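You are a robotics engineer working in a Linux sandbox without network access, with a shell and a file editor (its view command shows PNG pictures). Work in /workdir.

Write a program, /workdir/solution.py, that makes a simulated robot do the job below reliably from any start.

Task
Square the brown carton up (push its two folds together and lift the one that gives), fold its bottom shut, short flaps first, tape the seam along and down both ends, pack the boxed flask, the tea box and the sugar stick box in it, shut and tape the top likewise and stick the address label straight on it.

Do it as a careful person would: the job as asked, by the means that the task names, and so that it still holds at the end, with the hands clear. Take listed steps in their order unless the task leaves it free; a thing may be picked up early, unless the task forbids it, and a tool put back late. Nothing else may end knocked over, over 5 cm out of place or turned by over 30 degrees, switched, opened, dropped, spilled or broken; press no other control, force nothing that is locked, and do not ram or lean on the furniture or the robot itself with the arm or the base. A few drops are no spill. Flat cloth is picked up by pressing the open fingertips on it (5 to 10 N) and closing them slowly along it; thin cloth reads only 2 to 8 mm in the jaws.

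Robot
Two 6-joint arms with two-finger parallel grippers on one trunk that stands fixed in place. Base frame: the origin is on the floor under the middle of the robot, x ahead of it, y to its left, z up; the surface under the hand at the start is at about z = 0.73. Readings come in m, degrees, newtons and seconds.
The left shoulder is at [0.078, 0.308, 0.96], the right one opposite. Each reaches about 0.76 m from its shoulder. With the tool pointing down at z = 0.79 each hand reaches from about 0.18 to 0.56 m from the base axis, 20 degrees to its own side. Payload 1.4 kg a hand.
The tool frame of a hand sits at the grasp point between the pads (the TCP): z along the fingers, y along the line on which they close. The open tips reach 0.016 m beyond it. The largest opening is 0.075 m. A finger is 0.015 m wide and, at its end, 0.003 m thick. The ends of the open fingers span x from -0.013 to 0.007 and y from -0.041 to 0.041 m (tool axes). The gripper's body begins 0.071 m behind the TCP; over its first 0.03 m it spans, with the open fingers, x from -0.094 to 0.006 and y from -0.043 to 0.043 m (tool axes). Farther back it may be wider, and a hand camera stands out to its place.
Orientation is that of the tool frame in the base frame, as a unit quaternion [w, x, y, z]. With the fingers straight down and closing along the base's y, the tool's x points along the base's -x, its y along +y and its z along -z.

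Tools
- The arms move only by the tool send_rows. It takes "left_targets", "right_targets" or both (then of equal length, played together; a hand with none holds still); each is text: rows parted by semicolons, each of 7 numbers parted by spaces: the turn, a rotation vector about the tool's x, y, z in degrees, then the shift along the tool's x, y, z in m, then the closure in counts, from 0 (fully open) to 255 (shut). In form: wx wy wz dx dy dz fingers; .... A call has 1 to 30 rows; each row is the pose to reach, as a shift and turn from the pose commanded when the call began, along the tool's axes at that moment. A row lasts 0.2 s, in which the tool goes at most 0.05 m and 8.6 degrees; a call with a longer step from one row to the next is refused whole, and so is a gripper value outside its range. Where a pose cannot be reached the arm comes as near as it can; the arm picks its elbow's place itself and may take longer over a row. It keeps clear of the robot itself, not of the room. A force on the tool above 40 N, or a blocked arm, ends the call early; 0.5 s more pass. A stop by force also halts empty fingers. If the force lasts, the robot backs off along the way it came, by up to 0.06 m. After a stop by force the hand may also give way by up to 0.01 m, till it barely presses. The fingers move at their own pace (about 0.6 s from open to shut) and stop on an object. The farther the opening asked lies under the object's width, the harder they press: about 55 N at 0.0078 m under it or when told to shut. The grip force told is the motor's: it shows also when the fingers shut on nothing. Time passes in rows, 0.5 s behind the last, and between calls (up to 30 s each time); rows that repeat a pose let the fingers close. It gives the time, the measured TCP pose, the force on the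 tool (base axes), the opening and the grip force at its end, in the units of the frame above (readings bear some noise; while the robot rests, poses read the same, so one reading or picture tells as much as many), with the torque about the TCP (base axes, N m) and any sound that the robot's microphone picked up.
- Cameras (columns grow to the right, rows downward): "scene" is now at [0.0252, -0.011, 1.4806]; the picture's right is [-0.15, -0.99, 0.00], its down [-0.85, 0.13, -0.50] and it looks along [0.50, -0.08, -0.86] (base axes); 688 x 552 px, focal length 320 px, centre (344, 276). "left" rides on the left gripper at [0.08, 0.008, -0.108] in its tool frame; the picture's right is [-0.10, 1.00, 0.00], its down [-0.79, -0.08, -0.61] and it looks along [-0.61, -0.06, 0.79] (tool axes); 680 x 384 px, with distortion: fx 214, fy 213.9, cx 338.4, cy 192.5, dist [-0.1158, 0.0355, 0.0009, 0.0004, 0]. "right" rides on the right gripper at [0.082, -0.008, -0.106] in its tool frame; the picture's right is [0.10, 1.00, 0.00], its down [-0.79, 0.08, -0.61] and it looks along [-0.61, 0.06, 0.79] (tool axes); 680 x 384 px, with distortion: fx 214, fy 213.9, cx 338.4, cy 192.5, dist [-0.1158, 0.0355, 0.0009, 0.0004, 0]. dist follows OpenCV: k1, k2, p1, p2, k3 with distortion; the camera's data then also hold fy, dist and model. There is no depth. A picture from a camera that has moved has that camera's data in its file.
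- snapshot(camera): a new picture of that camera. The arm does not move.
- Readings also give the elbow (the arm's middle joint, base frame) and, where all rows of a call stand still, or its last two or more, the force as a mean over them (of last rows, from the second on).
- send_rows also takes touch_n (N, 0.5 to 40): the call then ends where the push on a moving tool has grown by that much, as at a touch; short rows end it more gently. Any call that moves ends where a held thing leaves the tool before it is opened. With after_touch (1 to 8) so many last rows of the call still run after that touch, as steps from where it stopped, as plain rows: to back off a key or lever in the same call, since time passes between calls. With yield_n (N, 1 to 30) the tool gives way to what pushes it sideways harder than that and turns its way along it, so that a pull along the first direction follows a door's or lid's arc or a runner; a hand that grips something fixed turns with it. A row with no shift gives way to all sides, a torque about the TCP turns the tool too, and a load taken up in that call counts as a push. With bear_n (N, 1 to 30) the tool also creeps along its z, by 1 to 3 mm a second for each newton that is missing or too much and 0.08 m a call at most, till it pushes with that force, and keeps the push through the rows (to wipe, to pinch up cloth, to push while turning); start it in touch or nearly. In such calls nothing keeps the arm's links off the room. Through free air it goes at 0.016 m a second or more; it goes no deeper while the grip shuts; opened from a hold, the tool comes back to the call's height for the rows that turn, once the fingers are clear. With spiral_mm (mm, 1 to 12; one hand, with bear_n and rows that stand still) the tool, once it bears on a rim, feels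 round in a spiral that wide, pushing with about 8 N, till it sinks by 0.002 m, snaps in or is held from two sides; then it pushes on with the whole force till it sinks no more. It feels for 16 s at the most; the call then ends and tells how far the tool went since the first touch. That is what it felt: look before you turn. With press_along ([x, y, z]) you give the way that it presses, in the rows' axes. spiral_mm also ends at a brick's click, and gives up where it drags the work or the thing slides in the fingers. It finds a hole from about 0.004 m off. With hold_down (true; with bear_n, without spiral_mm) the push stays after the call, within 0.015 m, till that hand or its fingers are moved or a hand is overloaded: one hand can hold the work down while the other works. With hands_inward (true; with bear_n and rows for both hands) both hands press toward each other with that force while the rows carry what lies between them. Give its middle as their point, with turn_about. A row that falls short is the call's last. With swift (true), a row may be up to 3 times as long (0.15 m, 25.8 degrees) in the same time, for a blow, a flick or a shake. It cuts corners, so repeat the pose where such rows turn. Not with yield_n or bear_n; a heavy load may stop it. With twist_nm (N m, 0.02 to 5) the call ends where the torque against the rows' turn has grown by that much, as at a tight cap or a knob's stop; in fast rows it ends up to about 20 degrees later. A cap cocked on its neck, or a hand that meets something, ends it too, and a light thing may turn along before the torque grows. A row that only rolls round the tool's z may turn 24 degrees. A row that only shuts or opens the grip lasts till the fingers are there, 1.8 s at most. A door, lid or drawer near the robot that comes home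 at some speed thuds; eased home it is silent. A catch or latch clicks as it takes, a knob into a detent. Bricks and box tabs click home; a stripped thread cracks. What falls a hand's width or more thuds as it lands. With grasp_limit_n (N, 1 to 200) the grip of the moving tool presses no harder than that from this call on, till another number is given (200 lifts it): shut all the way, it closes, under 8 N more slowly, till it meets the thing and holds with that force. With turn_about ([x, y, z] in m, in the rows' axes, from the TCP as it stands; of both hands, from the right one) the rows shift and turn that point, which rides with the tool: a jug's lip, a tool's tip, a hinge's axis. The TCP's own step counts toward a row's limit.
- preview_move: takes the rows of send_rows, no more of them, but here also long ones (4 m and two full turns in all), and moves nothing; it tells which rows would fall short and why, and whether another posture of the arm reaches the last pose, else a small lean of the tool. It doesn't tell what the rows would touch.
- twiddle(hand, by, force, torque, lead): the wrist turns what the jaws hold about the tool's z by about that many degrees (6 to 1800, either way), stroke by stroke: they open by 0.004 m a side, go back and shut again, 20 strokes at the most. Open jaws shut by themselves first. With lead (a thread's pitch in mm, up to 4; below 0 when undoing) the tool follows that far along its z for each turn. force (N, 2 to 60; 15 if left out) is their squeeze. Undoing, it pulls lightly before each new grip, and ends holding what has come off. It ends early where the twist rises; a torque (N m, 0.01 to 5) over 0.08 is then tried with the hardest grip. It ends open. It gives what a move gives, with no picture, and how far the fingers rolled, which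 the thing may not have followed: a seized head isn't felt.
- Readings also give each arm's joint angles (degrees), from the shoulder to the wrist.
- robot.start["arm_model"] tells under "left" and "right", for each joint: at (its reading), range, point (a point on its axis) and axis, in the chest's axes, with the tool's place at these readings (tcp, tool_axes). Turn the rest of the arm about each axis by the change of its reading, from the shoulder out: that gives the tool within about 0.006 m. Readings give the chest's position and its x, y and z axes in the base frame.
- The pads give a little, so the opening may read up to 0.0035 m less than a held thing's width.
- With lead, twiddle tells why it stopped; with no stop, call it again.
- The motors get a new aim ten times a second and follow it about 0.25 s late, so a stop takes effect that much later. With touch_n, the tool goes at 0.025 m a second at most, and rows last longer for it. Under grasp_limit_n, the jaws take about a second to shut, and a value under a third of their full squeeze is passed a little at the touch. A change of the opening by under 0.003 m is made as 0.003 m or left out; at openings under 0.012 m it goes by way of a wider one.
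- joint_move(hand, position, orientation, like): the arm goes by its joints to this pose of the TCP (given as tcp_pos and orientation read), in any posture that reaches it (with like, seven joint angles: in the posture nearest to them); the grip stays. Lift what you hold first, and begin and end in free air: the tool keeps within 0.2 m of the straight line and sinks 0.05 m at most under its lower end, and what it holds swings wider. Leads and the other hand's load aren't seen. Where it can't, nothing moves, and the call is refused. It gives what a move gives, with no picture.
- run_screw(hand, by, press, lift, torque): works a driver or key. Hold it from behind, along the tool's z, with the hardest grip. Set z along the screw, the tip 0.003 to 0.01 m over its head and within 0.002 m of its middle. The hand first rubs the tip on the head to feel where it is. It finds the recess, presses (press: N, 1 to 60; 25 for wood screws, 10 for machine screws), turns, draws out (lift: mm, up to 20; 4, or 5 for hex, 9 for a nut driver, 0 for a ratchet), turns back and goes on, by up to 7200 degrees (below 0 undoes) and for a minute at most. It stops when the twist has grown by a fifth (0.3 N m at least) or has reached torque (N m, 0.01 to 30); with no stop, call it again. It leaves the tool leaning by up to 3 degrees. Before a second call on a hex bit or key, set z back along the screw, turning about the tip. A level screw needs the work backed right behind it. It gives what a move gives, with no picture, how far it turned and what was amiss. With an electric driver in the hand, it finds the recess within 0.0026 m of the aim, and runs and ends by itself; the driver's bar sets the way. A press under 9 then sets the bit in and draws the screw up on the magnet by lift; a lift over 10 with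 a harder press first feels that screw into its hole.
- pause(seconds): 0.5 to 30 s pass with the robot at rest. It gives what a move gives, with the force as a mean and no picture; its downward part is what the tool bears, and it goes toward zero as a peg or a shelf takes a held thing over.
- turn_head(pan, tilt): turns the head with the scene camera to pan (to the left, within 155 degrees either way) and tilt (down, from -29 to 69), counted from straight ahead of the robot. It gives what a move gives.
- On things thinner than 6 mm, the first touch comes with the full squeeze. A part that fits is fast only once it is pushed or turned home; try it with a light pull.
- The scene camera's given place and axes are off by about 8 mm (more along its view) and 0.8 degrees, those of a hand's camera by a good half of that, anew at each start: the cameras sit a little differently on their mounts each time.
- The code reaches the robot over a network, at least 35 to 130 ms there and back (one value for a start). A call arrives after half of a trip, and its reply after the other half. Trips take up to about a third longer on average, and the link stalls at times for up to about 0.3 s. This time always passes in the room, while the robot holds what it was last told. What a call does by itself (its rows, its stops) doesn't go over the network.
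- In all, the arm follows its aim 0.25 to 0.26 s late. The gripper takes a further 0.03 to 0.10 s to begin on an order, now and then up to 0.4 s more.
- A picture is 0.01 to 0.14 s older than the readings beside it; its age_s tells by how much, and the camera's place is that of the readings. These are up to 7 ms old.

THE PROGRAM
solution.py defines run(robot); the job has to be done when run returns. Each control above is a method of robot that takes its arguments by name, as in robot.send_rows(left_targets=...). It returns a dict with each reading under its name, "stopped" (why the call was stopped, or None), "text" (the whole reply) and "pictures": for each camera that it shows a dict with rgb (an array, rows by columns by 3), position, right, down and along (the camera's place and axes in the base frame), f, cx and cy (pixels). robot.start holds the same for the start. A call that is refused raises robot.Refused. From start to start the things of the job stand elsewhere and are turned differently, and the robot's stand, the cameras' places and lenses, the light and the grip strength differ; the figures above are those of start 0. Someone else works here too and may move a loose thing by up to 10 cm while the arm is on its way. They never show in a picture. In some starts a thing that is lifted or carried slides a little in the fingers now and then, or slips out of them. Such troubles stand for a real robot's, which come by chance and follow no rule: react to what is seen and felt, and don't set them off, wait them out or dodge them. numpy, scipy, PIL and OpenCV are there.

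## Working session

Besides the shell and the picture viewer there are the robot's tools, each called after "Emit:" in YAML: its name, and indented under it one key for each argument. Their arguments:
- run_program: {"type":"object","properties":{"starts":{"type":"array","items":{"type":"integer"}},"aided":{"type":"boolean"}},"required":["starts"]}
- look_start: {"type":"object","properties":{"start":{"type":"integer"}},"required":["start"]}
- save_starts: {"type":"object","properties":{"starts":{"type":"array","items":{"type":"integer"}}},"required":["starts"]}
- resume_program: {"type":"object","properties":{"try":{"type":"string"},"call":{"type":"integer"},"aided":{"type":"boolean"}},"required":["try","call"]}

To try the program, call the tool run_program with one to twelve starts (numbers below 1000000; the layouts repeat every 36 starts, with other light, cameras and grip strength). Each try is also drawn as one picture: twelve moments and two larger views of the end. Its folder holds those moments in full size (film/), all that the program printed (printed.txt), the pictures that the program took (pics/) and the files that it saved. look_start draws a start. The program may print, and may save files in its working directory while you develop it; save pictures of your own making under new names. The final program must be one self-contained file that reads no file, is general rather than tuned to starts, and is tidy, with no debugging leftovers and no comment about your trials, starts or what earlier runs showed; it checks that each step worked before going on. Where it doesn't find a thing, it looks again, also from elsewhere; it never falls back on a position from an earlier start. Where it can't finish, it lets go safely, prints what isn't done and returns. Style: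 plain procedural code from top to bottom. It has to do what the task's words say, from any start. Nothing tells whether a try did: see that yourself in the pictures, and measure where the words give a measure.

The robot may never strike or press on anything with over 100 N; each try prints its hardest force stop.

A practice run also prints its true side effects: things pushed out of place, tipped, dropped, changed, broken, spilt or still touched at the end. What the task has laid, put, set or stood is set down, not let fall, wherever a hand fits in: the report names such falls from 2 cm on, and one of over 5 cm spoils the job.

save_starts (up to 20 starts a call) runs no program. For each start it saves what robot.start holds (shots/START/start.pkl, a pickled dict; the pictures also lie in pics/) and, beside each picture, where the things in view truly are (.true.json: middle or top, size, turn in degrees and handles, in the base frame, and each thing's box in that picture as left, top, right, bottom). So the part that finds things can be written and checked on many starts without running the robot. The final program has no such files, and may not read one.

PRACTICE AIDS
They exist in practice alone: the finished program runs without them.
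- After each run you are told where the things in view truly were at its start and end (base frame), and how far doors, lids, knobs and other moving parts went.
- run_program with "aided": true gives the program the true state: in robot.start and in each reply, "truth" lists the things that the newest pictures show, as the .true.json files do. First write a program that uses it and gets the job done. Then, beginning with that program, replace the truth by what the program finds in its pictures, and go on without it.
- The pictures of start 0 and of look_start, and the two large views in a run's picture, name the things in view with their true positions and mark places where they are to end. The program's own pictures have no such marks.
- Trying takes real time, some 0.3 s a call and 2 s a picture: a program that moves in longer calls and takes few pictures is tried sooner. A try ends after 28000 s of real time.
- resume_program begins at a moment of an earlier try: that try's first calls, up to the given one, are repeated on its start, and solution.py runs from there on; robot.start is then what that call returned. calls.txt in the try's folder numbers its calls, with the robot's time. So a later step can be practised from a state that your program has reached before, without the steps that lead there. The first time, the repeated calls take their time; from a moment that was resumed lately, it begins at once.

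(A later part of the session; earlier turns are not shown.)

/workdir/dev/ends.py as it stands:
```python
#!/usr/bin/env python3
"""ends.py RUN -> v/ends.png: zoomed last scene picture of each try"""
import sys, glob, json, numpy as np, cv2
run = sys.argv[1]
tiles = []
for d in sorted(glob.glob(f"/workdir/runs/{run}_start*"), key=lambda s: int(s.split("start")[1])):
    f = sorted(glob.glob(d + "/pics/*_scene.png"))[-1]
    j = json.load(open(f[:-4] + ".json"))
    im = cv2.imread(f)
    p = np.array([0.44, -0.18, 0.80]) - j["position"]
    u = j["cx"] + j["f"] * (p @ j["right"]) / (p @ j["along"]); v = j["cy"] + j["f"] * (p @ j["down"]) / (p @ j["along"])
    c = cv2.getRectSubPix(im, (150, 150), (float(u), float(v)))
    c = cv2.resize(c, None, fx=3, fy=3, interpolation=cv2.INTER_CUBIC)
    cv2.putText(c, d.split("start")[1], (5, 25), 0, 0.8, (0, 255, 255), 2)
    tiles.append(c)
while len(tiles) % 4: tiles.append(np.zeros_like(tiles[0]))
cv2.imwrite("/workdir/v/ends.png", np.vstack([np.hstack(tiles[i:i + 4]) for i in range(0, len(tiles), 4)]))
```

```bash
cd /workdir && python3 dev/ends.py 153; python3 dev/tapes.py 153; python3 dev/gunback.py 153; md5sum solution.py
```

```text
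235 [292, 494]
236 [282, 484, 492, 564]
237 [272, 505]
238 [266, 470]
239 [245, 457]
240 [302, 545]
241 [264, 481]
242 [270, 473]
243 [280, 481]
244 [264, 465]
245 [248, 452]
246 [308, 510]
235 gun off by 6 mm, -0 deg
236 gun off by 4 mm, 1 deg
237 gun off by 1 mm, -1 deg
238 gun off by 1 mm, 0 deg
239 gun off by 1 mm, 0 deg
240 gun off by 6 mm, 1 deg
241 gun off by 2 mm, 1 deg
242 gun off by 6 mm, 1 deg
243 gun off by 7 mm, -8 deg
244 gun off by 5 mm, -0 deg
245 gun off by 5 mm, 2 deg
246 gun off by 7 mm, 1 deg
a7d4914335851072b8d56dfded8ccfae  solution.py
```

View /workdir/v/ends.png

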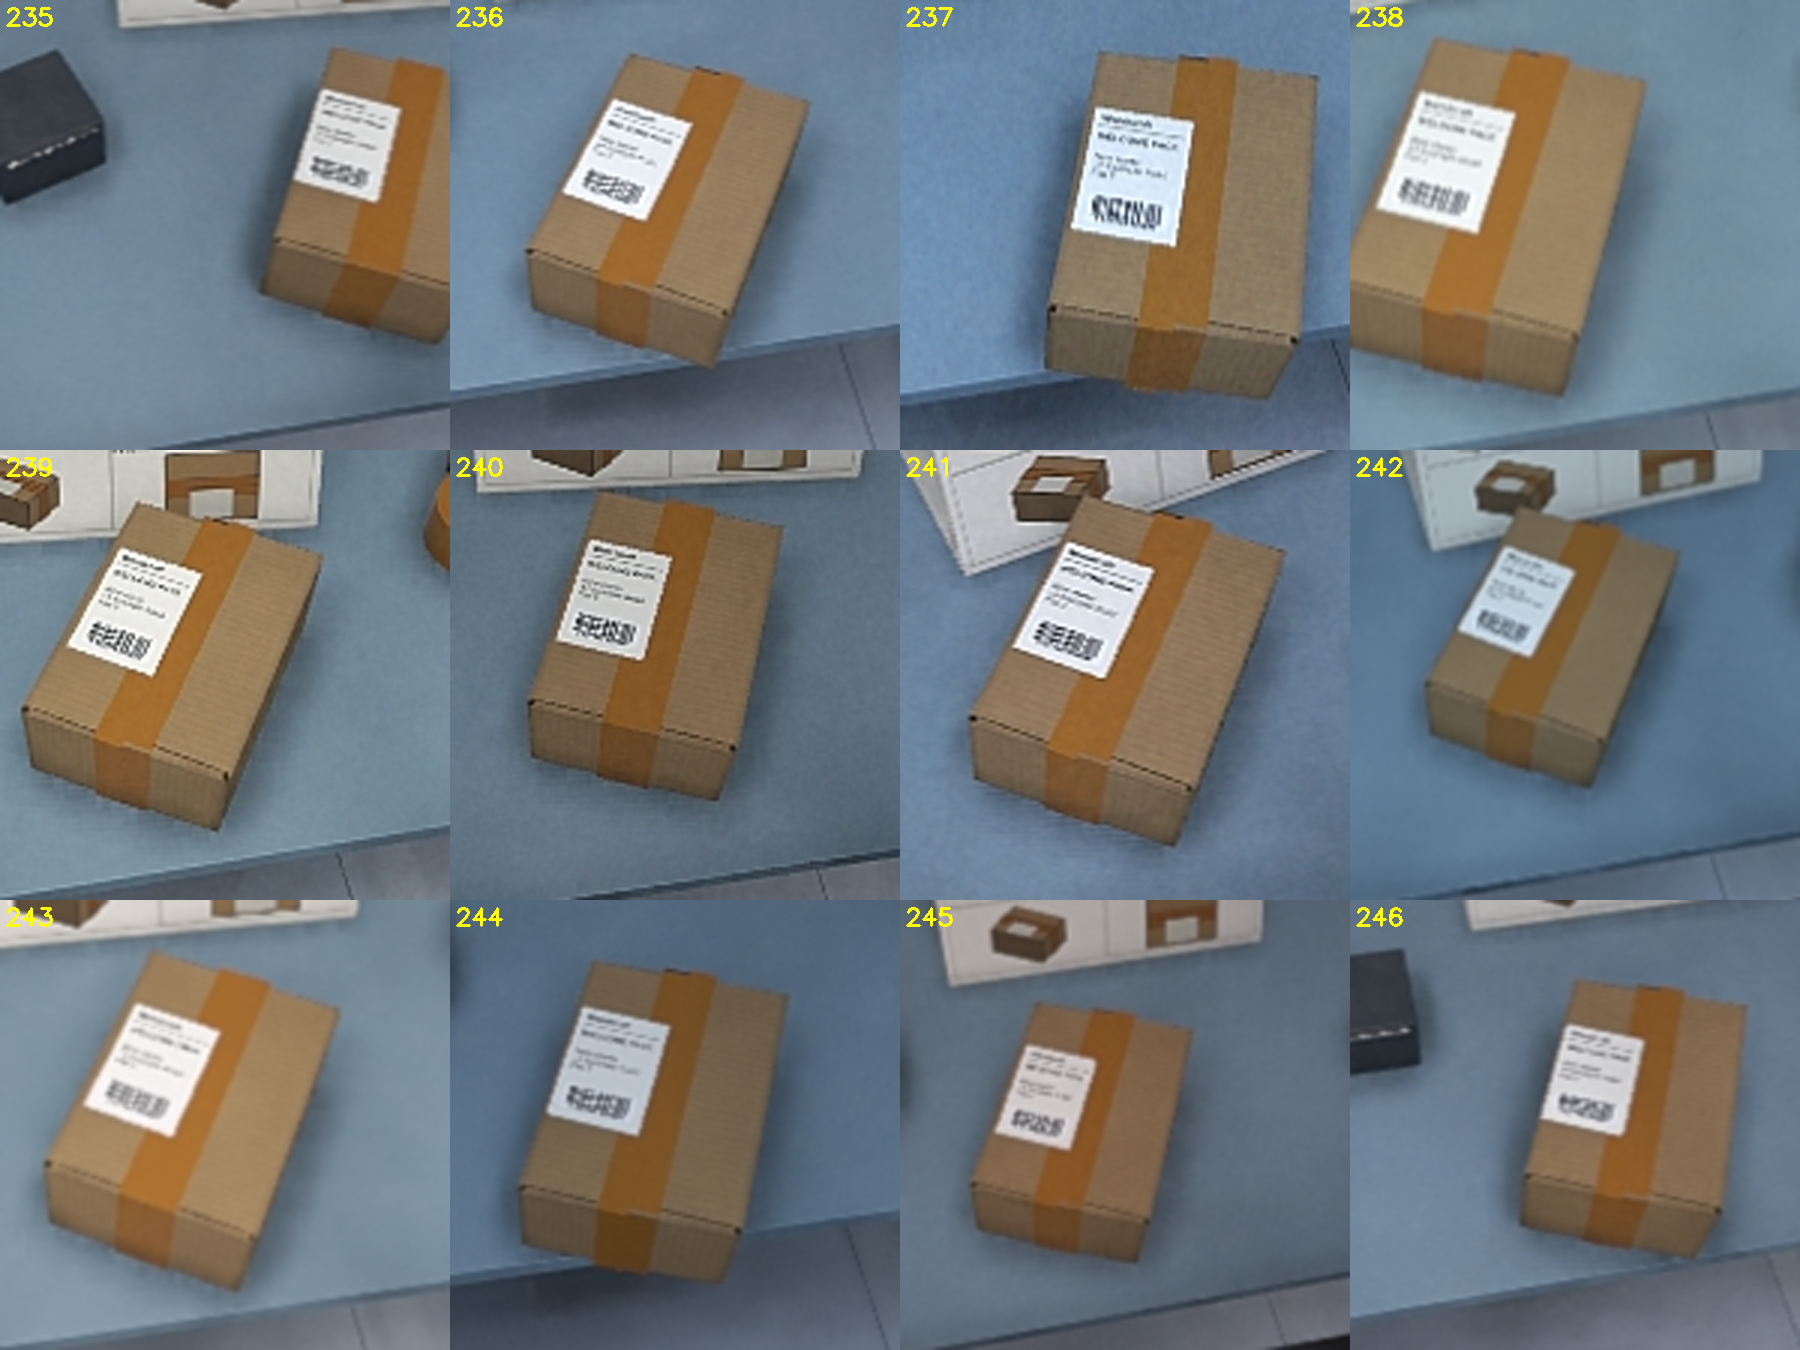

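View /workdir/v/tapes.png

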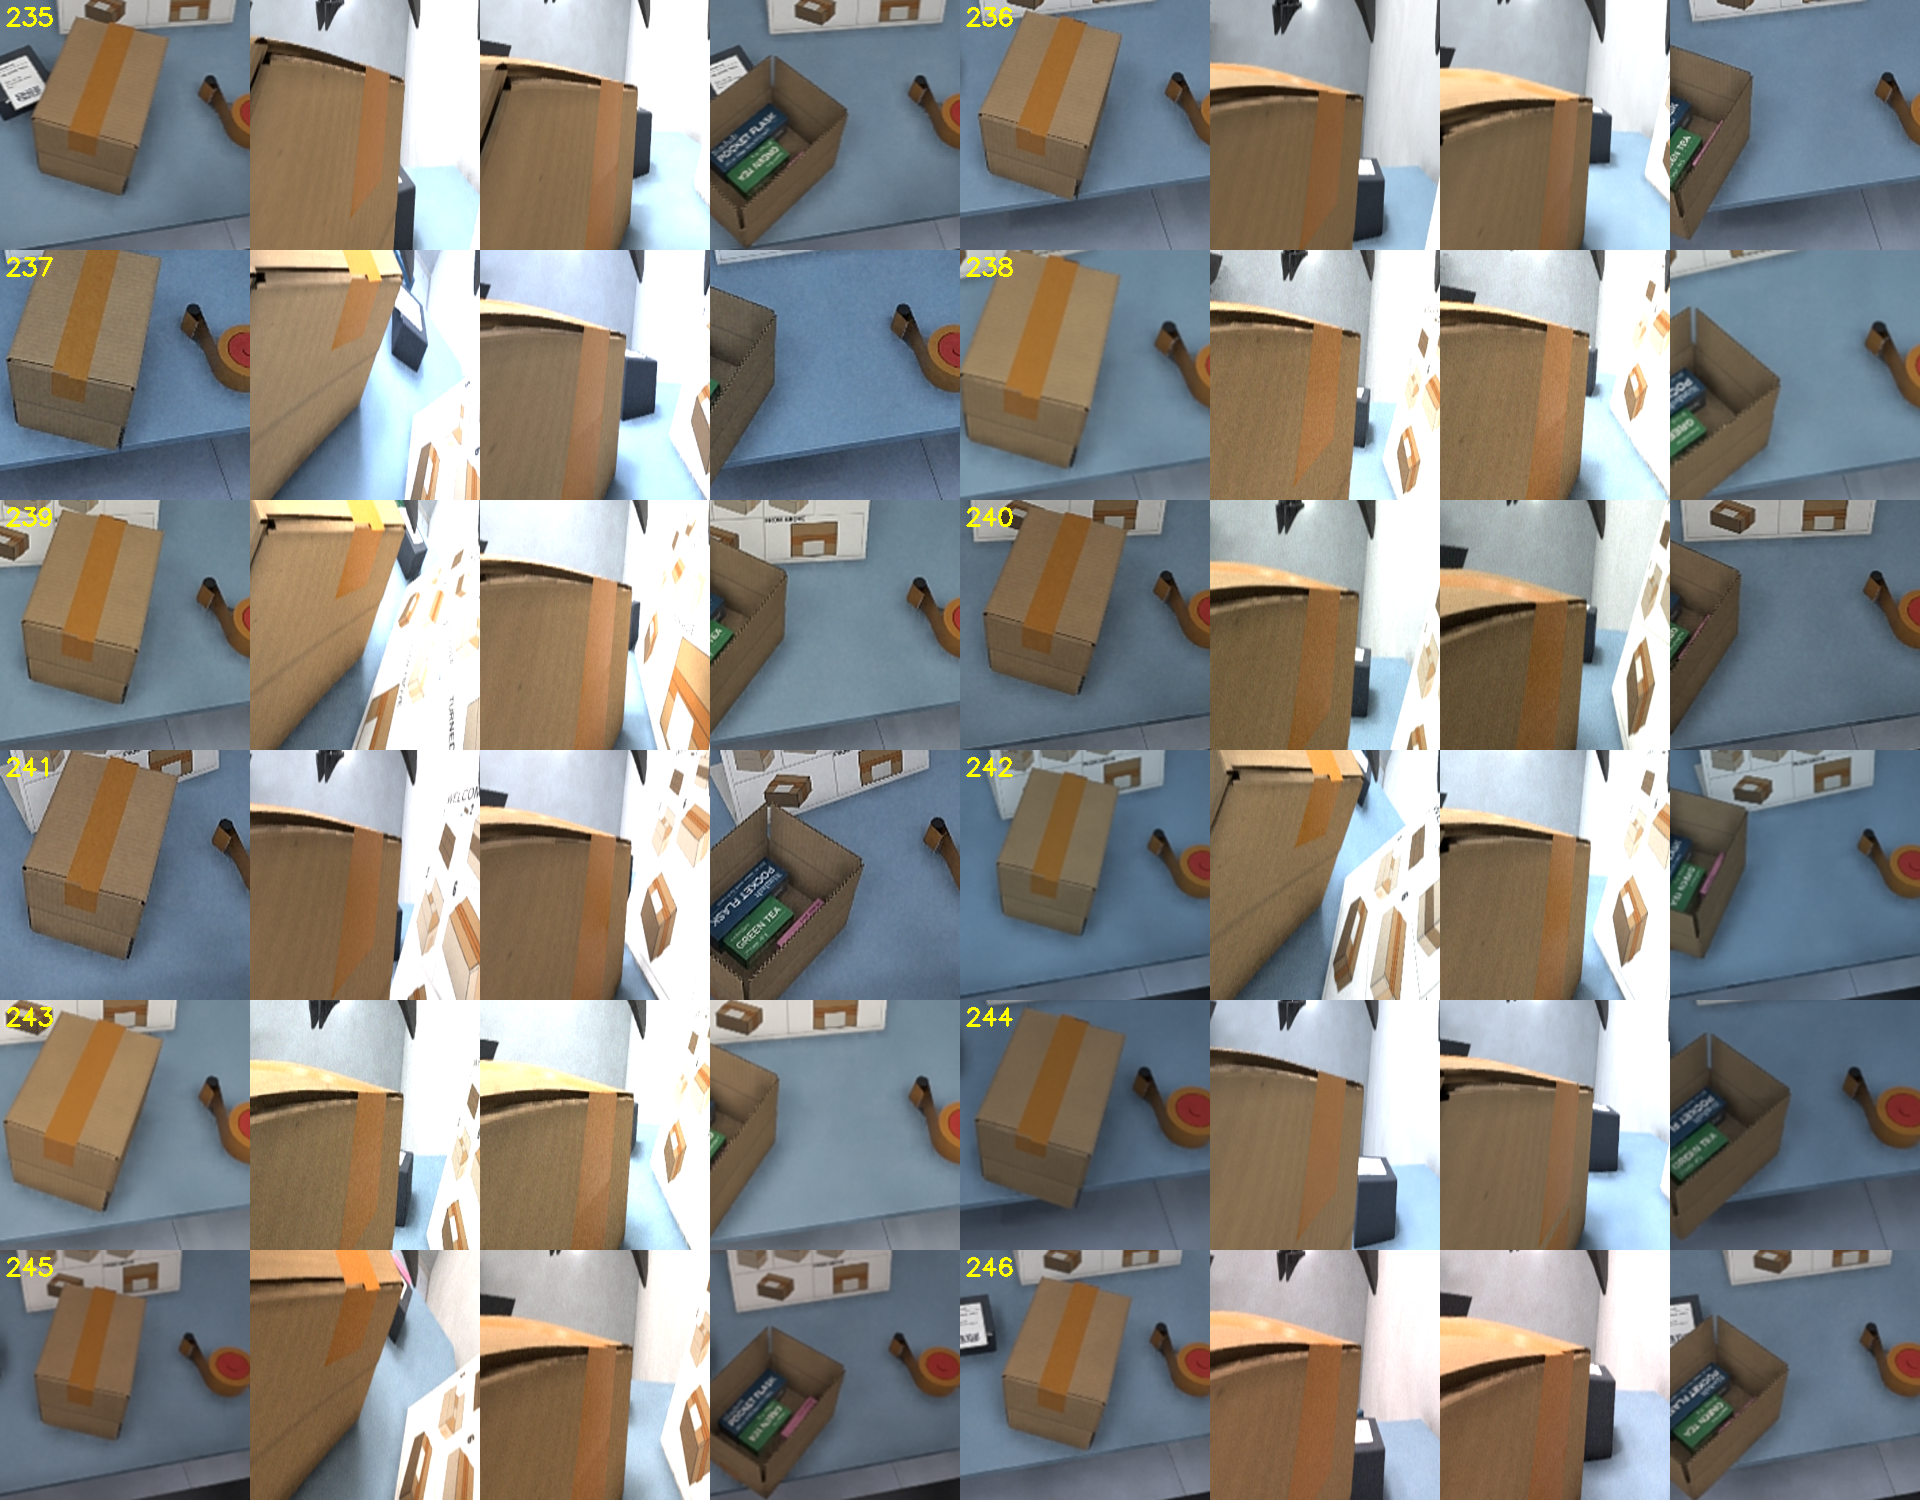

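```bash
cd /workdir && grep -n "finds no free way" -B32 -A6 solution.py | sed -n 1,120p; grep -n "stand it bottom up" -B25 -A25 solution.py | sed -n 1,140p
```

```text
361-
362-    def length(a, b, c):
363-        middles = body(hand, np.vstack([np.linspace(a, b, 5), np.linspace(b, c, 5)]), 0, ARMS[hand]["held"])[0]
364-        return np.linalg.norm(np.diff(middles, axis=0), axis=-1).sum()
365-
366-    def drawn_tight(path):
367-        for i in CHANCE.permutation(list(range(1, len(path) - 1)) * 150):
368-            a, b, c = path[i - 1:i + 2]
369-            q = scattered(b + ((a + c) / 2 - b) * CHANCE.uniform(0, 0.4), CHANCE.uniform(0, 8))
370-            if length(a, q, c) < length(a, b, c) and free(a, q, 0.04) and free(q, c, 0.04):
371-                path[i] = q
372-        return path[1:]
373-
374-    trees = [[[start]], [[end]]]
375-    for k in range(2000):
376-        ours, theirs = trees[k % 2], trees[1 - k % 2]
377-        target = scattered(ends[k % 2], CHANCE.uniform(10, 50))
378-        path = min(ours, key=lambda branch: np.linalg.norm(branch[-1] - target))
379-        if k > 0:
380-            step = path[-1] + (target - path[-1]) * min(1, 30 / np.linalg.norm(target - path[-1]))
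381-            if not free(path[-1], step):
382-                continue
383-            path = path + [step]
384-            ours.append(path)
385-        other = min(theirs, key=lambda branch: np.linalg.norm(branch[-1] - path[-1]))
386-        if free(path[-1], other[-1]):
387-            path = other + path[::-1] if k % 2 else path + other[::-1]
388-            short = [start]
389-            while len(path) > 1:
390-                path = path[next(i for i in range(len(path) - 1, 0, -1) if i == 1 or free(path[0], path[i])):]
391-                short.append(path[0])
392-            return drawn_tight(short)
393:    raise Trouble("the %s arm finds no free way" % hand)
394-
395-
396-def travel(hand, goal):
397-    """Takes a hand through free air to a way."""
398-    p, R, width, wrench = ARMS[hand]["way"]
399-    if goal[2] is not None:
2443-            del THINGS[name]
2444-            DONE.add(name)
2445-        elif name in THINGS and THINGS[name][2][2] > THINGS[name][2][0]:
2446-            lay_flat(name)
2447-        elif name in THINGS and (STATE["awkward"] == name or shifting_grasp(name, THINGS[name], {name: THINGS[name]})[0] < 0):
2448-            draw_nearer(name)
2449-    zones, boxes = make_plan(), [name for name in BOXES if name in THINGS]
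2450-    for _ in range(3):
2451-        moves = parking_moves(zones)
2452-        if not moves:
2453-            return
2454-        for goal, hand, grasp, yaw, goal_yaw in moves:
2455-            rest(*[other for other in HANDS if other != hand])
2456-            pick_up(hand, grasp, yaw)
2457-            put_down(hand, (goal[0], goal_yaw))
2458-        rest(*HANDS)
2459-        survey(*[name for name in needed if name not in BOXES], *boxes)
2460-        if min(parked(name, THINGS, zones) for name in boxes) > -0.3:
2461-            return
2462-
2463-
2464-# ---------------------------------------------------------------- the job
2465-
2466-STEPS = [("find the things", get_bearings, lambda: "bearings" in DONE),
2467-         ("square the carton", square_carton, lambda: STATE["form"] != "flat" and (STATE["form"] != "lying" or STATE["shear"] > -22)),
2468:         ("stand it bottom up", stand_bottom_up, lambda: STATE["form"] not in ("flat", "lying")),
2469-         ("shut and tape the bottom", lambda: shut_and_tape("bottom"), lambda: "bottom taped" in DONE),
2470-         ("lay it on its end", lay_on_end, lambda: STATE["form"] in ("on end", "upright")),
2471-         ("stand it upright", stand_upright, lambda: STATE["form"] == "upright"),
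2472-         ("pack the flask", lambda: pack("flask"), lambda: "flask" in DONE),
2473-         ("pack the tea", lambda: pack("tea"), lambda: "tea" in DONE),
2474-         ("pack the sugar", lambda: pack("sugar"), lambda: "sugar" in DONE),
2475-         ("shut and tape the top", lambda: shut_and_tape("top"), lambda: "top taped" in DONE),
2476-         ("put the gun back", return_gun, lambda: "gun back" in DONE),
2477-         ("stick the label on", stick_label, lambda: "label" in DONE)]
2478-ATTEMPTS = 9
2479-
2480-
2481-def begin(robot):
2482-    for record in (STATE, THINGS, PLAN, DONE):
2483-        record.clear()
2484-    STATE.update({"robot": robot, "last": robot.start, "table colour": {}, "mount": {camera: np.zeros(6) for camera in ("scene", *HANDS)},
2485-                  "form": "flat", "folds": OPEN, "bent": np.zeros(4), "sealed": False, "strips": 0, "awkward": None})
2486-    THINGS.update(unseen=(on_table(0.6, -0.2), 0, (0.8, 1.4, 0.08)), leaflet=(on_table(0.7, -0.2), 0, (0.2, 0.8, 0.27)))
2487-    for hand in HANDS:
2488-        ARMS[hand] = {"offset": np.zeros(6), "shift": np.zeros(3), "trim": np.zeros(6), "held": [], "aim": read_pose(hand), "adrift": False}
2489-        ARMS[hand].update(way=way(*read_pose(hand), WIDE), home=joints(hand))
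2490-
2491-
2492-def stand_back():
2493-    """Frees both hands and takes them aside."""
```

```bash
cd /workdir && ls runs/153_start246; sed -n 60,175p runs/153_start246/calls.txt | cut -c1-170
```

```text
calls.txt
film
film.png
pics
printed.txt
solution.py
60 106.0 s send_rows
61 106.1 s snapshot
62 107.1 s send_rows
63 108.4 s send_rows
64 110.6 s send_rows
65 112.6 s send_rows
66 112.6 s snapshot
67 115.2 s send_rows
68 115.3 s snapshot
69 117.0 s send_rows
70 118.5 s send_rows
71 119.8 s send_rows
72 121.2 s send_rows
73 125.2 s send_rows
74 125.2 s snapshot
75 128.7 s send_rows
76 128.8 s snapshot
77 130.0 s send_rows
78 131.4 s send_rows
79 134.8 s send_rows
80 136.5 s send_rows
81 139.7 s send_rows
82 139.8 s snapshot
83 143.2 s send_rows
84 143.3 s snapshot
85 144.5 s send_rows
86 145.9 s send_rows
87 147.4 s send_rows
88 149.2 s send_rows
89 152.4 s send_rows
90 152.4 s snapshot
91 157.7 s send_rows
92 161.7 s send_rows
93 161.9 s snapshot
94 163.1 s send_rows
95 165.3 s send_rows
96 168.1 s send_rows
97 170.6 s send_rows
98 172.4 s send_rows
99 174.2 s send_rows
100 177.9 s send_rows
101 180.1 s send_rows
102 186.7 s send_rows
103 188.2 s send_rows
104 192.0 s send_rows
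105 194.6 s send_rows
106 194.6 s snapshot
107 195.6 s snapshot
108 195.8 s snapshot
109 196.3 s snapshot
110 201.2 s snapshot
111 202.2 s snapshot
112 202.3 s snapshot
113 202.8 s snapshot
114 207.8 s snapshot
115 208.7 s snapshot
116 208.8 s snapshot
117 209.3 s snapshot
118 214.4 s snapshot
119 215.4 s snapshot
120 215.5 s snapshot
121 216.0 s snapshot
122 222.0 s send_rows
123 222.1 s snapshot
124 225.3 s send_rows
125 226.1 s send_rows
126 228.6 s send_rows
127 230.6 s send_rows
128 234.1 s send_rows
129 239.2 s send_rows
130 239.3 s snapshot
131 240.0 s snapshot
132 240.2 s snapshot
133 240.7 s snapshot
134 243.7 s send_rows
135 243.7 s snapshot
136 245.4 s send_rows
137 247.0 s send_rows
138 248.2 s send_rows
139 251.0 s send_rows
140 253.4 s send_rows
141 254.2 s joint_move
142 256.9 s send_rows
143 257.0 s snapshot
144 257.8 s snapshot
145 257.9 s snapshot
146 258.9 s snapshot
147 261.8 s send_rows
148 262.9 s send_rows
149 264.3 s send_rows
150 265.7 s send_rows
151 269.4 s send_rows
152 273.2 s send_rows
153 276.2 s send_rows
154 278.8 s send_rows
155 278.9 s snapshot
156 281.3 s send_rows
157 281.3 s snapshot
158 282.9 s send_rows
159 284.2 s send_rows
160 285.4 s send_rows
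161 287.4 s send_rows
162 287.4 s snapshot
163 289.3 s send_rows
164 289.3 s snapshot
165 290.8 s send_rows
166 292.1 s send_rows
167 292.9 s send_rows
168 294.2 s send_rows
169 297.6 s send_rows
170 297.7 s snapshot
171 297.8 s snapshot
172 298.6 s joint_move
173 303.0 s send_rows
174 306.0 s send_rows
175 306.0 s snapshot
```

View /workdir/runs/153_start246/film.png

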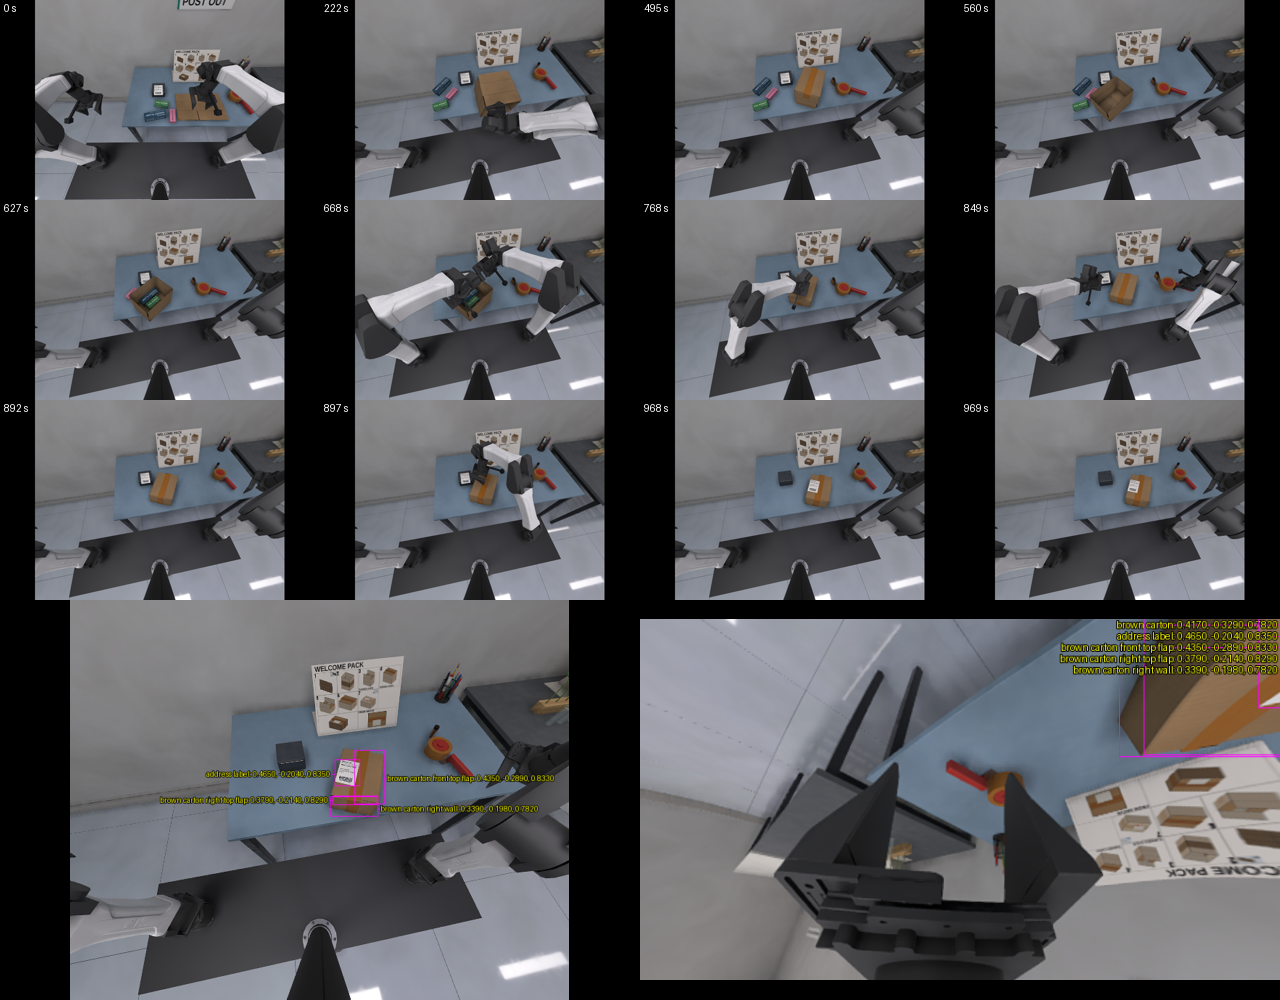

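```bash
cd /workdir && sed -n 255,470p solution.py
```

```text
            p0, R0 = ARMS[hand]["aim"]
            texts[hand + "_targets"] = "; ".join("%.3f %.3f %.3f %.5f %.5f %.5f %d" % (
                *rotvec(R0.T @ aims[hand][1]), *(R0.T @ (aims[hand][0] - p0)), round(255 * (1 - path[k][2] / WIDE))) for k, aims in chunk)
        STATE["last"] = STATE["robot"].send_rows(**texts, **options)
        short = {hand: re.match(r"row (\d+)", STATE["last"].get(hand + FELL_SHORT, "")) for hand in paths}
        k, aims = chunk[min([int(found[1]) for found in short.values() if found] + [count]) - 1]
        for hand, path in paths.items():
            ARMS[hand].update(way=path[k], aim=aims[hand])
        if STATE["last"]["stopped"] or any(gone_limp(hand) for hand in HANDS):
            resume_after_stop(paths)
            raise Trouble(STATE["last"]["stopped"] or "an arm has gone limp")
        if any(short.values()):
            for hand in paths:
                if short[hand]:
                    ARMS[hand].update(aim=command(hand, *pose(hand), paths[hand][k][3]), adrift=True)
                paths[hand] = paths[hand][k + 1:]
            rows = rows_for(paths, speed, spin)


def settle(hand):
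    """After a stop or a short row the hand's aim is known only roughly. A joint move, in free air, sets it anew."""
    p, R = ARMS[hand]["aim"]
    if ARMS[hand]["adrift"]:
        with suppress(STATE["robot"].Refused):
            STATE["last"] = STATE["robot"].joint_move(hand=hand, position=p.tolist(), like=list(STATE["last"][hand + "_joint angles"]),
                                                      orientation=np.roll(Rotation.from_matrix(R).as_quat(), 1).tolist())
            ARMS[hand]["adrift"] = False


def gone_limp(hand):
    """Whether an empty hand stands far from its aim and yet presses on nothing."""
    given = np.linalg.norm(rotvec(read_pose(hand)[1] @ ARMS[hand]["aim"][1].T))
    force, torque = (np.linalg.norm(STATE["last"][hand + reading]) for reading in ("_wrist_force", "_moment"))
    return given > 12 and force < 4 and torque < 0.3 and not ARMS[hand]["held"] and ARMS[hand]["way"][3].any()


def resume_after_stop(moving):
    """A stop leaves both hands limp where they stand."""
    for hand in HANDS:
        ARMS[hand].update(aim=read_pose(hand), adrift=True)
        if "(%s hand): the held thing left" % hand in str(STATE["last"]["stopped"]):
            ARMS[hand]["held"] = []
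        if hand in moving:
            ARMS[hand]["way"] = way(*pose(hand), ARMS[hand]["way"][2])
            untrim(hand)


def move(hand, *path, **options):
    follow({hand: path}, **options)


def both(*makers, **options):
    follow({hand: [make(hand) for make in makers] for hand in HANDS}, **options)


def body(hand, q, width, held):
    """Middles and radii of balls that cover the forearm, the hand and what it holds."""
    (_, elbow, wrist, centre, tcp), R = forward(hand, q)
    ahead = np.cross(centre - wrist, turn(Z, -SIDE[hand] * np.transpose(q)[0]) @ Y)
    spread = np.array([0, width / 2, 0, 0])
    balls = np.vstack([HAND_BALLS[:3] + spread, HAND_BALLS[:3] - spread, HAND_BALLS[3:], *held])
    arm = [np.linspace(elbow, wrist, 6, axis=-2), np.linspace(centre, centre + 0.6 * ahead, 2, axis=-2)]
    middles = np.concatenate(arm + [tcp[..., None, :] + balls[:, :3] @ np.swapaxes(R, -1, -2)], axis=-2)
    return middles, np.r_[np.full(8, 0.042), balls[:, 3]]


def present_body(hand):
    return body(hand, joints(hand), opening(hand), ARMS[hand]["held"])


def room(middles, radii, things):
    """How far balls keep from the trunk and from the things. A fourth figure in a size tells how far the front leans back."""
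    gaps = []
    for centre, yaw, size in TRUNK + list(things):
        local = (middles - centre) @ turn(Z, yaw)
        d = np.abs(local) - np.multiply(size[:3], (0.5, 0.5, 1))
        gaps.append(np.linalg.norm(np.maximum(d, 0), axis=-1) + np.minimum(d.max(-1), 0))
        if len(size) > 3:
            gaps[-1] = np.maximum(gaps[-1], (local + size[0] / 2 * X) @ (sin(size[3]) * Z - cos(size[3]) * X))
    return (np.min(gaps, axis=0) - radii).min(-1)


def obstacles(*but):
    return [thing for name, thing in THINGS.items() if name not in but]


def route(hand, start, end):
    """Joint angles to pass so that the arm keeps clear of the table, the things and the other arm, with its wrist ahead of its shoulder."""
    others, sizes = present_body("left" if hand == "right" else "right")
    things, ends = obstacles(), np.array([start, end])

    def clearance(q):
        middles, radii = body(hand, q, ARMS[hand]["way"][2], ARMS[hand]["held"])
        between = (np.linalg.norm(middles[..., None, :] - others, axis=-1) - sizes).min(-1) - 0.01
        ahead = ((middles[..., 6, :] - root(hand)) * (turn(Z, -SIDE[hand] * q[:, 0]) @ X)).sum(-1) - 0.06
        return np.min([room(middles, radii, things), (np.minimum(between, middles[..., 2] - TABLE) - radii).min(-1), ahead], axis=0)

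    tight = clearance(ends)

    def free(a, b, margin=0.03):
        q = np.linspace(a, b, int(np.abs(b - a).max() / 2.5) + 2)
        need = np.minimum((tight + 0.001 * np.abs(q[:, None] - ends).max(-1)).min(-1), margin) - 0.003
        return (clearance(q) >= need).all()

    def scattered(q, by):
        return np.clip(q + CHANCE.normal(size=6) * by, LIMITS[:, 0] + [8, 8, 25, 8, 8, 8], LIMITS[:, 1] - 8)

    def length(a, b, c):
        middles = body(hand, np.vstack([np.linspace(a, b, 5), np.linspace(b, c, 5)]), 0, ARMS[hand]["held"])[0]
        return np.linalg.norm(np.diff(middles, axis=0), axis=-1).sum()

    def drawn_tight(path):
        for i in CHANCE.permutation(list(range(1, len(path) - 1)) * 150):
            a, b, c = path[i - 1:i + 2]
            q = scattered(b + ((a + c) / 2 - b) * CHANCE.uniform(0, 0.4), CHANCE.uniform(0, 8))
            if length(a, q, c) < length(a, b, c) and free(a, q, 0.04) and free(q, c, 0.04):
                path[i] = q
        return path[1:]

    trees = [[[start]], [[end]]]
    for k in range(2000):
        ours, theirs = trees[k % 2], trees[1 - k % 2]
        target = scattered(ends[k % 2], CHANCE.uniform(10, 50))
        path = min(ours, key=lambda branch: np.linalg.norm(branch[-1] - target))
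        if k > 0:
            step = path[-1] + (target - path[-1]) * min(1, 30 / np.linalg.norm(target - path[-1]))
            if not free(path[-1], step):
                continue
            path = path + [step]
            ours.append(path)
        other = min(theirs, key=lambda branch: np.linalg.norm(branch[-1] - path[-1]))
        if free(path[-1], other[-1]):
            path = other + path[::-1] if k % 2 else path + other[::-1]
            short = [start]
            while len(path) > 1:
                path = path[next(i for i in range(len(path) - 1, 0, -1) if i == 1 or free(path[0], path[i])):]
                short.append(path[0])
            return drawn_tight(short)
    raise Trouble("the %s arm finds no free way" % hand)


def travel(hand, goal):
    """Takes a hand through free air to a way."""
    p, R, width, wrench = ARMS[hand]["way"]
    if goal[2] is not None:
        width = goal[2]
        ARMS[hand]["way"] = p, R, width, wrench
    q = [inverse(hand, p, R)[0]]
    for via in route(hand, q[0], inverse(hand, *goal[:2])[0]):
        q += list(np.linspace(q[-1], via, int(np.abs(via - q[-1]).max() * 2) + 2)[1:])
    points, axes = forward(hand, np.array(q))
    steps = np.maximum(np.linalg.norm(np.diff(points[4], axis=0), axis=1) / 0.036,
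                       np.linalg.norm(rotvec(np.swapaxes(axes[:-1], 1, 2) @ axes[1:]), axis=1) / 7.2)
    rows = np.flatnonzero(np.diff(np.floor(np.cumsum(steps)))) + 1
    untrim(hand)
    settle(hand)
    move(hand, *[(points[4][i], axes[i], width, wrench) for i in rows], goal, speed=0.23, spin=42)
    if np.linalg.norm(lag(hand)) > 0.04:
        ARMS[hand].update(way=way(*pose(hand), width), aim=read_pose(hand), adrift=True)
        raise Trouble("the %s hand doesn't get there" % hand)
    settle(hand)


def resting(hand):
    """A way aside, out of the scene camera's view of the table."""
    return way([0.2, 0.56 * SIDE[hand], 1.02], tool(45 * SIDE[hand], 70), WIDE)


def at_rest(hand):
    return np.linalg.norm(pose(hand)[0] - resting(hand)[0]) < 0.03


def rest(*hands):
    for hand in hands:
        if not at_rest(hand):
            check(not ARMS[hand]["held"], "the %s hand isn't free" % hand)
            travel(hand, resting(hand))


def arms_apart(left, right):
    """How far the arms keep from each other in the postures that they are sent to for these ways."""
    bodies = []
    for hand, (p, R, width, wrench) in zip(HANDS, (left, right)):
        q = inverse(hand, p, R)[0]
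        bodies.append(body(hand, q + wind_up(hand, q, wrench), width, ()))
    (middles, radii), (others, sizes) = bodies
    return (np.linalg.norm(middles[:, None] - others, axis=-1) - radii[:, None] - sizes).min()


def ease(hand, ways, things, held=()):
    """How well ways suit the arm's reach and the room between the things: 1 is ample, below 0 they don't fit."""
    worst = 1.0
    for p, R, width, wrench in ways:
        q, margin = inverse(hand, p, R)
        if margin < -10:
            return margin / 10
        middles, radii = body(hand, q, width, held)
        camera = (p + R @ HAND_BALLS[10, :3])[2] - HAND_BALLS[10, 3] - TABLE
        worst = min(worst, margin / 10, spare(hand, q + wind_up(hand, q, wrench)) / 10, min(room(middles, radii, things), camera) / 0.02)
    return worst


# ---------------------------------------------------------------- pictures

# Colours are logarithms of red/green and blue/green, counted from the table's.
NEUTRAL = (0.18, -0.13)
BROWN = (0.38, -0.43)
ORANGE = (0.6, -0.83)
PLATE = block((0.039, 0, 0.87), (0.238, 0.856, 0))
FINGERS = [np.array(part) / 1000 for part in (
    [[5.6, -38.3, 16], [4.2, -41.2, 16], [-6.1, -37.5, 13.6], [-39.5, -37.5, -32.6], [7, -43.9, -12.8]],
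    [[-39.5, -37.5, -32.6], [7, -43.9, -12.8], [7, -64.1, -61.7]],
    [[5, 37.7, 16], [4.8, 40.1, 16], [-7.4, 37.5, 14.9], [-39.7, 37.5, -36], [7, 43.9, -13.2]],
    [[-39.7, 37.5, -36], [7, 43.9, -13.2], [7, 59.4, -50.5], [7, 59.5, -70]])]
```

```bash
cd /workdir && grep -n "^def " solution.py | awk -F'[:(]' '{printf "%s:%s ", $1, substr($2,5)} END {print ""}'; sed -n '/^def stand_bottom_up/,/^def /p' solution.py; sed -n '/^def stand_back/,$p' solution.py
```

```text
31:check 38:cos 42:sin 46:heading 50:wrap 54:turn 61:rotvec 65:tool 70:on_table 74:block 78:posed 83:blend 88:apart 93:gap 117:root 121:forward 133:inverse 152:spare 157:wind_up 171:way 177:read_pose 182:joints 187:pose 192:point_of 197:lag 202:skew 207:opening 211:command 219:trim 226:untrim 231:rows_for 247:follow 274:settle 284:gone_limp 291:resume_after_stop 302:move 306:both 310:body 321:present_body 325:room 337:obstacles 341:route 396:travel 418:resting 423:at_rest 427:rest 434:arms_apart 444:ease 471:project 476:on_level 481:corrected 486:carried 492:develop 509:look 529:distance 533:tinted 543:without_print 553:in_front 557:outline 565:edge_points 591:fit 614:climb 638:locate 652:share 657:blobs 682:shape 707:gun_frame 713:hub_missed 721:locate_gun 742:find 769:find_either_way 784:find_edges 793:peer_at 811:find_by_hand 829:survey 847:glance 864:carton_parts 877:carton_at 882:note_carton 887:on_rim 891:drawings 897:match_carton 913:accept_carton 920:find_carton 930:confirm_carton 944:sprung_back 949:plausible 960:recognise_carton 987:calibrate_scene 1000:take_looks 1010:calibrate_arm 1041:get_bearings 1069:box_grasp 1073:holding 1081:over 1085:cover 1095:grasp_ease 1099:hovering 1105:pick_up 1137:vacant 1141:put_down 1160:put_back 1168:lay_flat 1191:let_go 1205:gun_grasp 1215:leading 1227:best_stroke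 1254:lead_gun 1271:shift_gun 1287:towing 1295:tow 1317:dragging 1324:drag 1343:slide_to 1370:at_left_fold 1377:at_right_fold 1385:opened_to 1396:tube_of 1400:turning_ease 1404:squaring_zone 1408:squaring_ratings 1425:pop_open 1452:over_fold 1466:slide_flat 1473:place_flat 1490:square_carton 1505:foot_of 1512:trail 1518:standing_up 1527:standing_ease 1534:clasping 1542:shift_lying 1564:stand_up 1588:stand_bottom_up 1598:pivot 1604:swept 1610:tumbling 1619:tumbling_ease 1623:lay_on_end 1655:stand_upright 1668:at_box 1677:on_short_flap 1681:behind_short_flap 1687:on_long_flap 1693:edge_on 1698:on_far_flap 1702:across 1708:astride 1713:pinching_ease 1717:folding_ease 1724:bend 1729:square_by_short_flaps 1749:fold_short_flaps 1774:pinch_long_flap 1780:steer 1785:steer_back 1798:roll_long_flap 1804:fold_long_flaps 1837:hold_shut 1869:rolling 1879:roller_on 1886:steadying 1892:steady 1903:beside 1907:taping_ease 1917:roll 1924:note_slip 1944:meet_wall 1962:start_strip 1982:mount_edge 1994:run_strip 2017:end_strip 2037:bare_length 2045:before_first_wall 2052:missing_tape 2062:ready_gun 2070:hold_sealed 2081:well_taped 2085:shut_and_tape 2105:return_gun 2121:packing_grasp 2125:packing_yaw 2132:in_carton 2140:packing_ease 2149:pack 2191:pinching 2196:at_feeder 2202:on_lid 2207:laying 2211:dabbing 2216:labelling_ease 2223:find_label 2233:take_label 2255:stick_label 2282:clear 2289:choose 2306:carton_for_packing 2310:make_plan 2362:parked 2369:shifting_grasp 2384:draw_nearer 2414:parking_moves 2436:prepare 2481:begin 2492:stand_back 2503:run 
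def stand_bottom_up():
    prepare()
    stand_up(PLAN["shut bottom up"])


HIGH_HOLD = ((0, 0.045, 0.035), (0, 0, 0.035, 3))
LOW_HOLD = ((0, 0.028, 0.005), (0, 0, 0, 5))
TIPPING = ((10, 0, 0.005, 5), (25, 0, 0.005, 5), (45, 0, 0.005, 5), (60, 0, 0.025, 5), (90, 0, 0.062, 5))


def pivot(start, goal, k):
def stand_back():
    """Frees both hands and takes them aside."""
    for action in (let_go, rest, let_go, rest):
        for hand in HANDS:
            try:
                if not at_rest(hand):
                    action(hand)
            except (Trouble, STATE["robot"].Refused) as trouble:
                print("Drawing the %s hand back: %s." % (hand, trouble))


def run(robot):
    begin(robot)
    attempts, upset = {name: 0 for name, _, _ in STEPS}, False
    while True:
        to_do = [(name, step) for name, step, done in STEPS if not done()]
        if not to_do:
            print("The carton is packed, taped and labelled.")
            return
        name, step = to_do[0]
        if step is return_gun and attempts[name] == ATTEMPTS:
            name, step = to_do[-1]
        if attempts[name] == ATTEMPTS:
            print("Not done: %s." % ", ".join(name for name, _ in to_do))
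            return
        try:
            if upset and "bearings" in DONE:
                recognise_carton()
            else:
                step()
                attempts[name] += 1
            upset = False
        except (Trouble, robot.Refused) as trouble:
            print("Trying to %s: %s." % (name, trouble))
            attempts[name] += 1
            upset = True
            stand_back()
```

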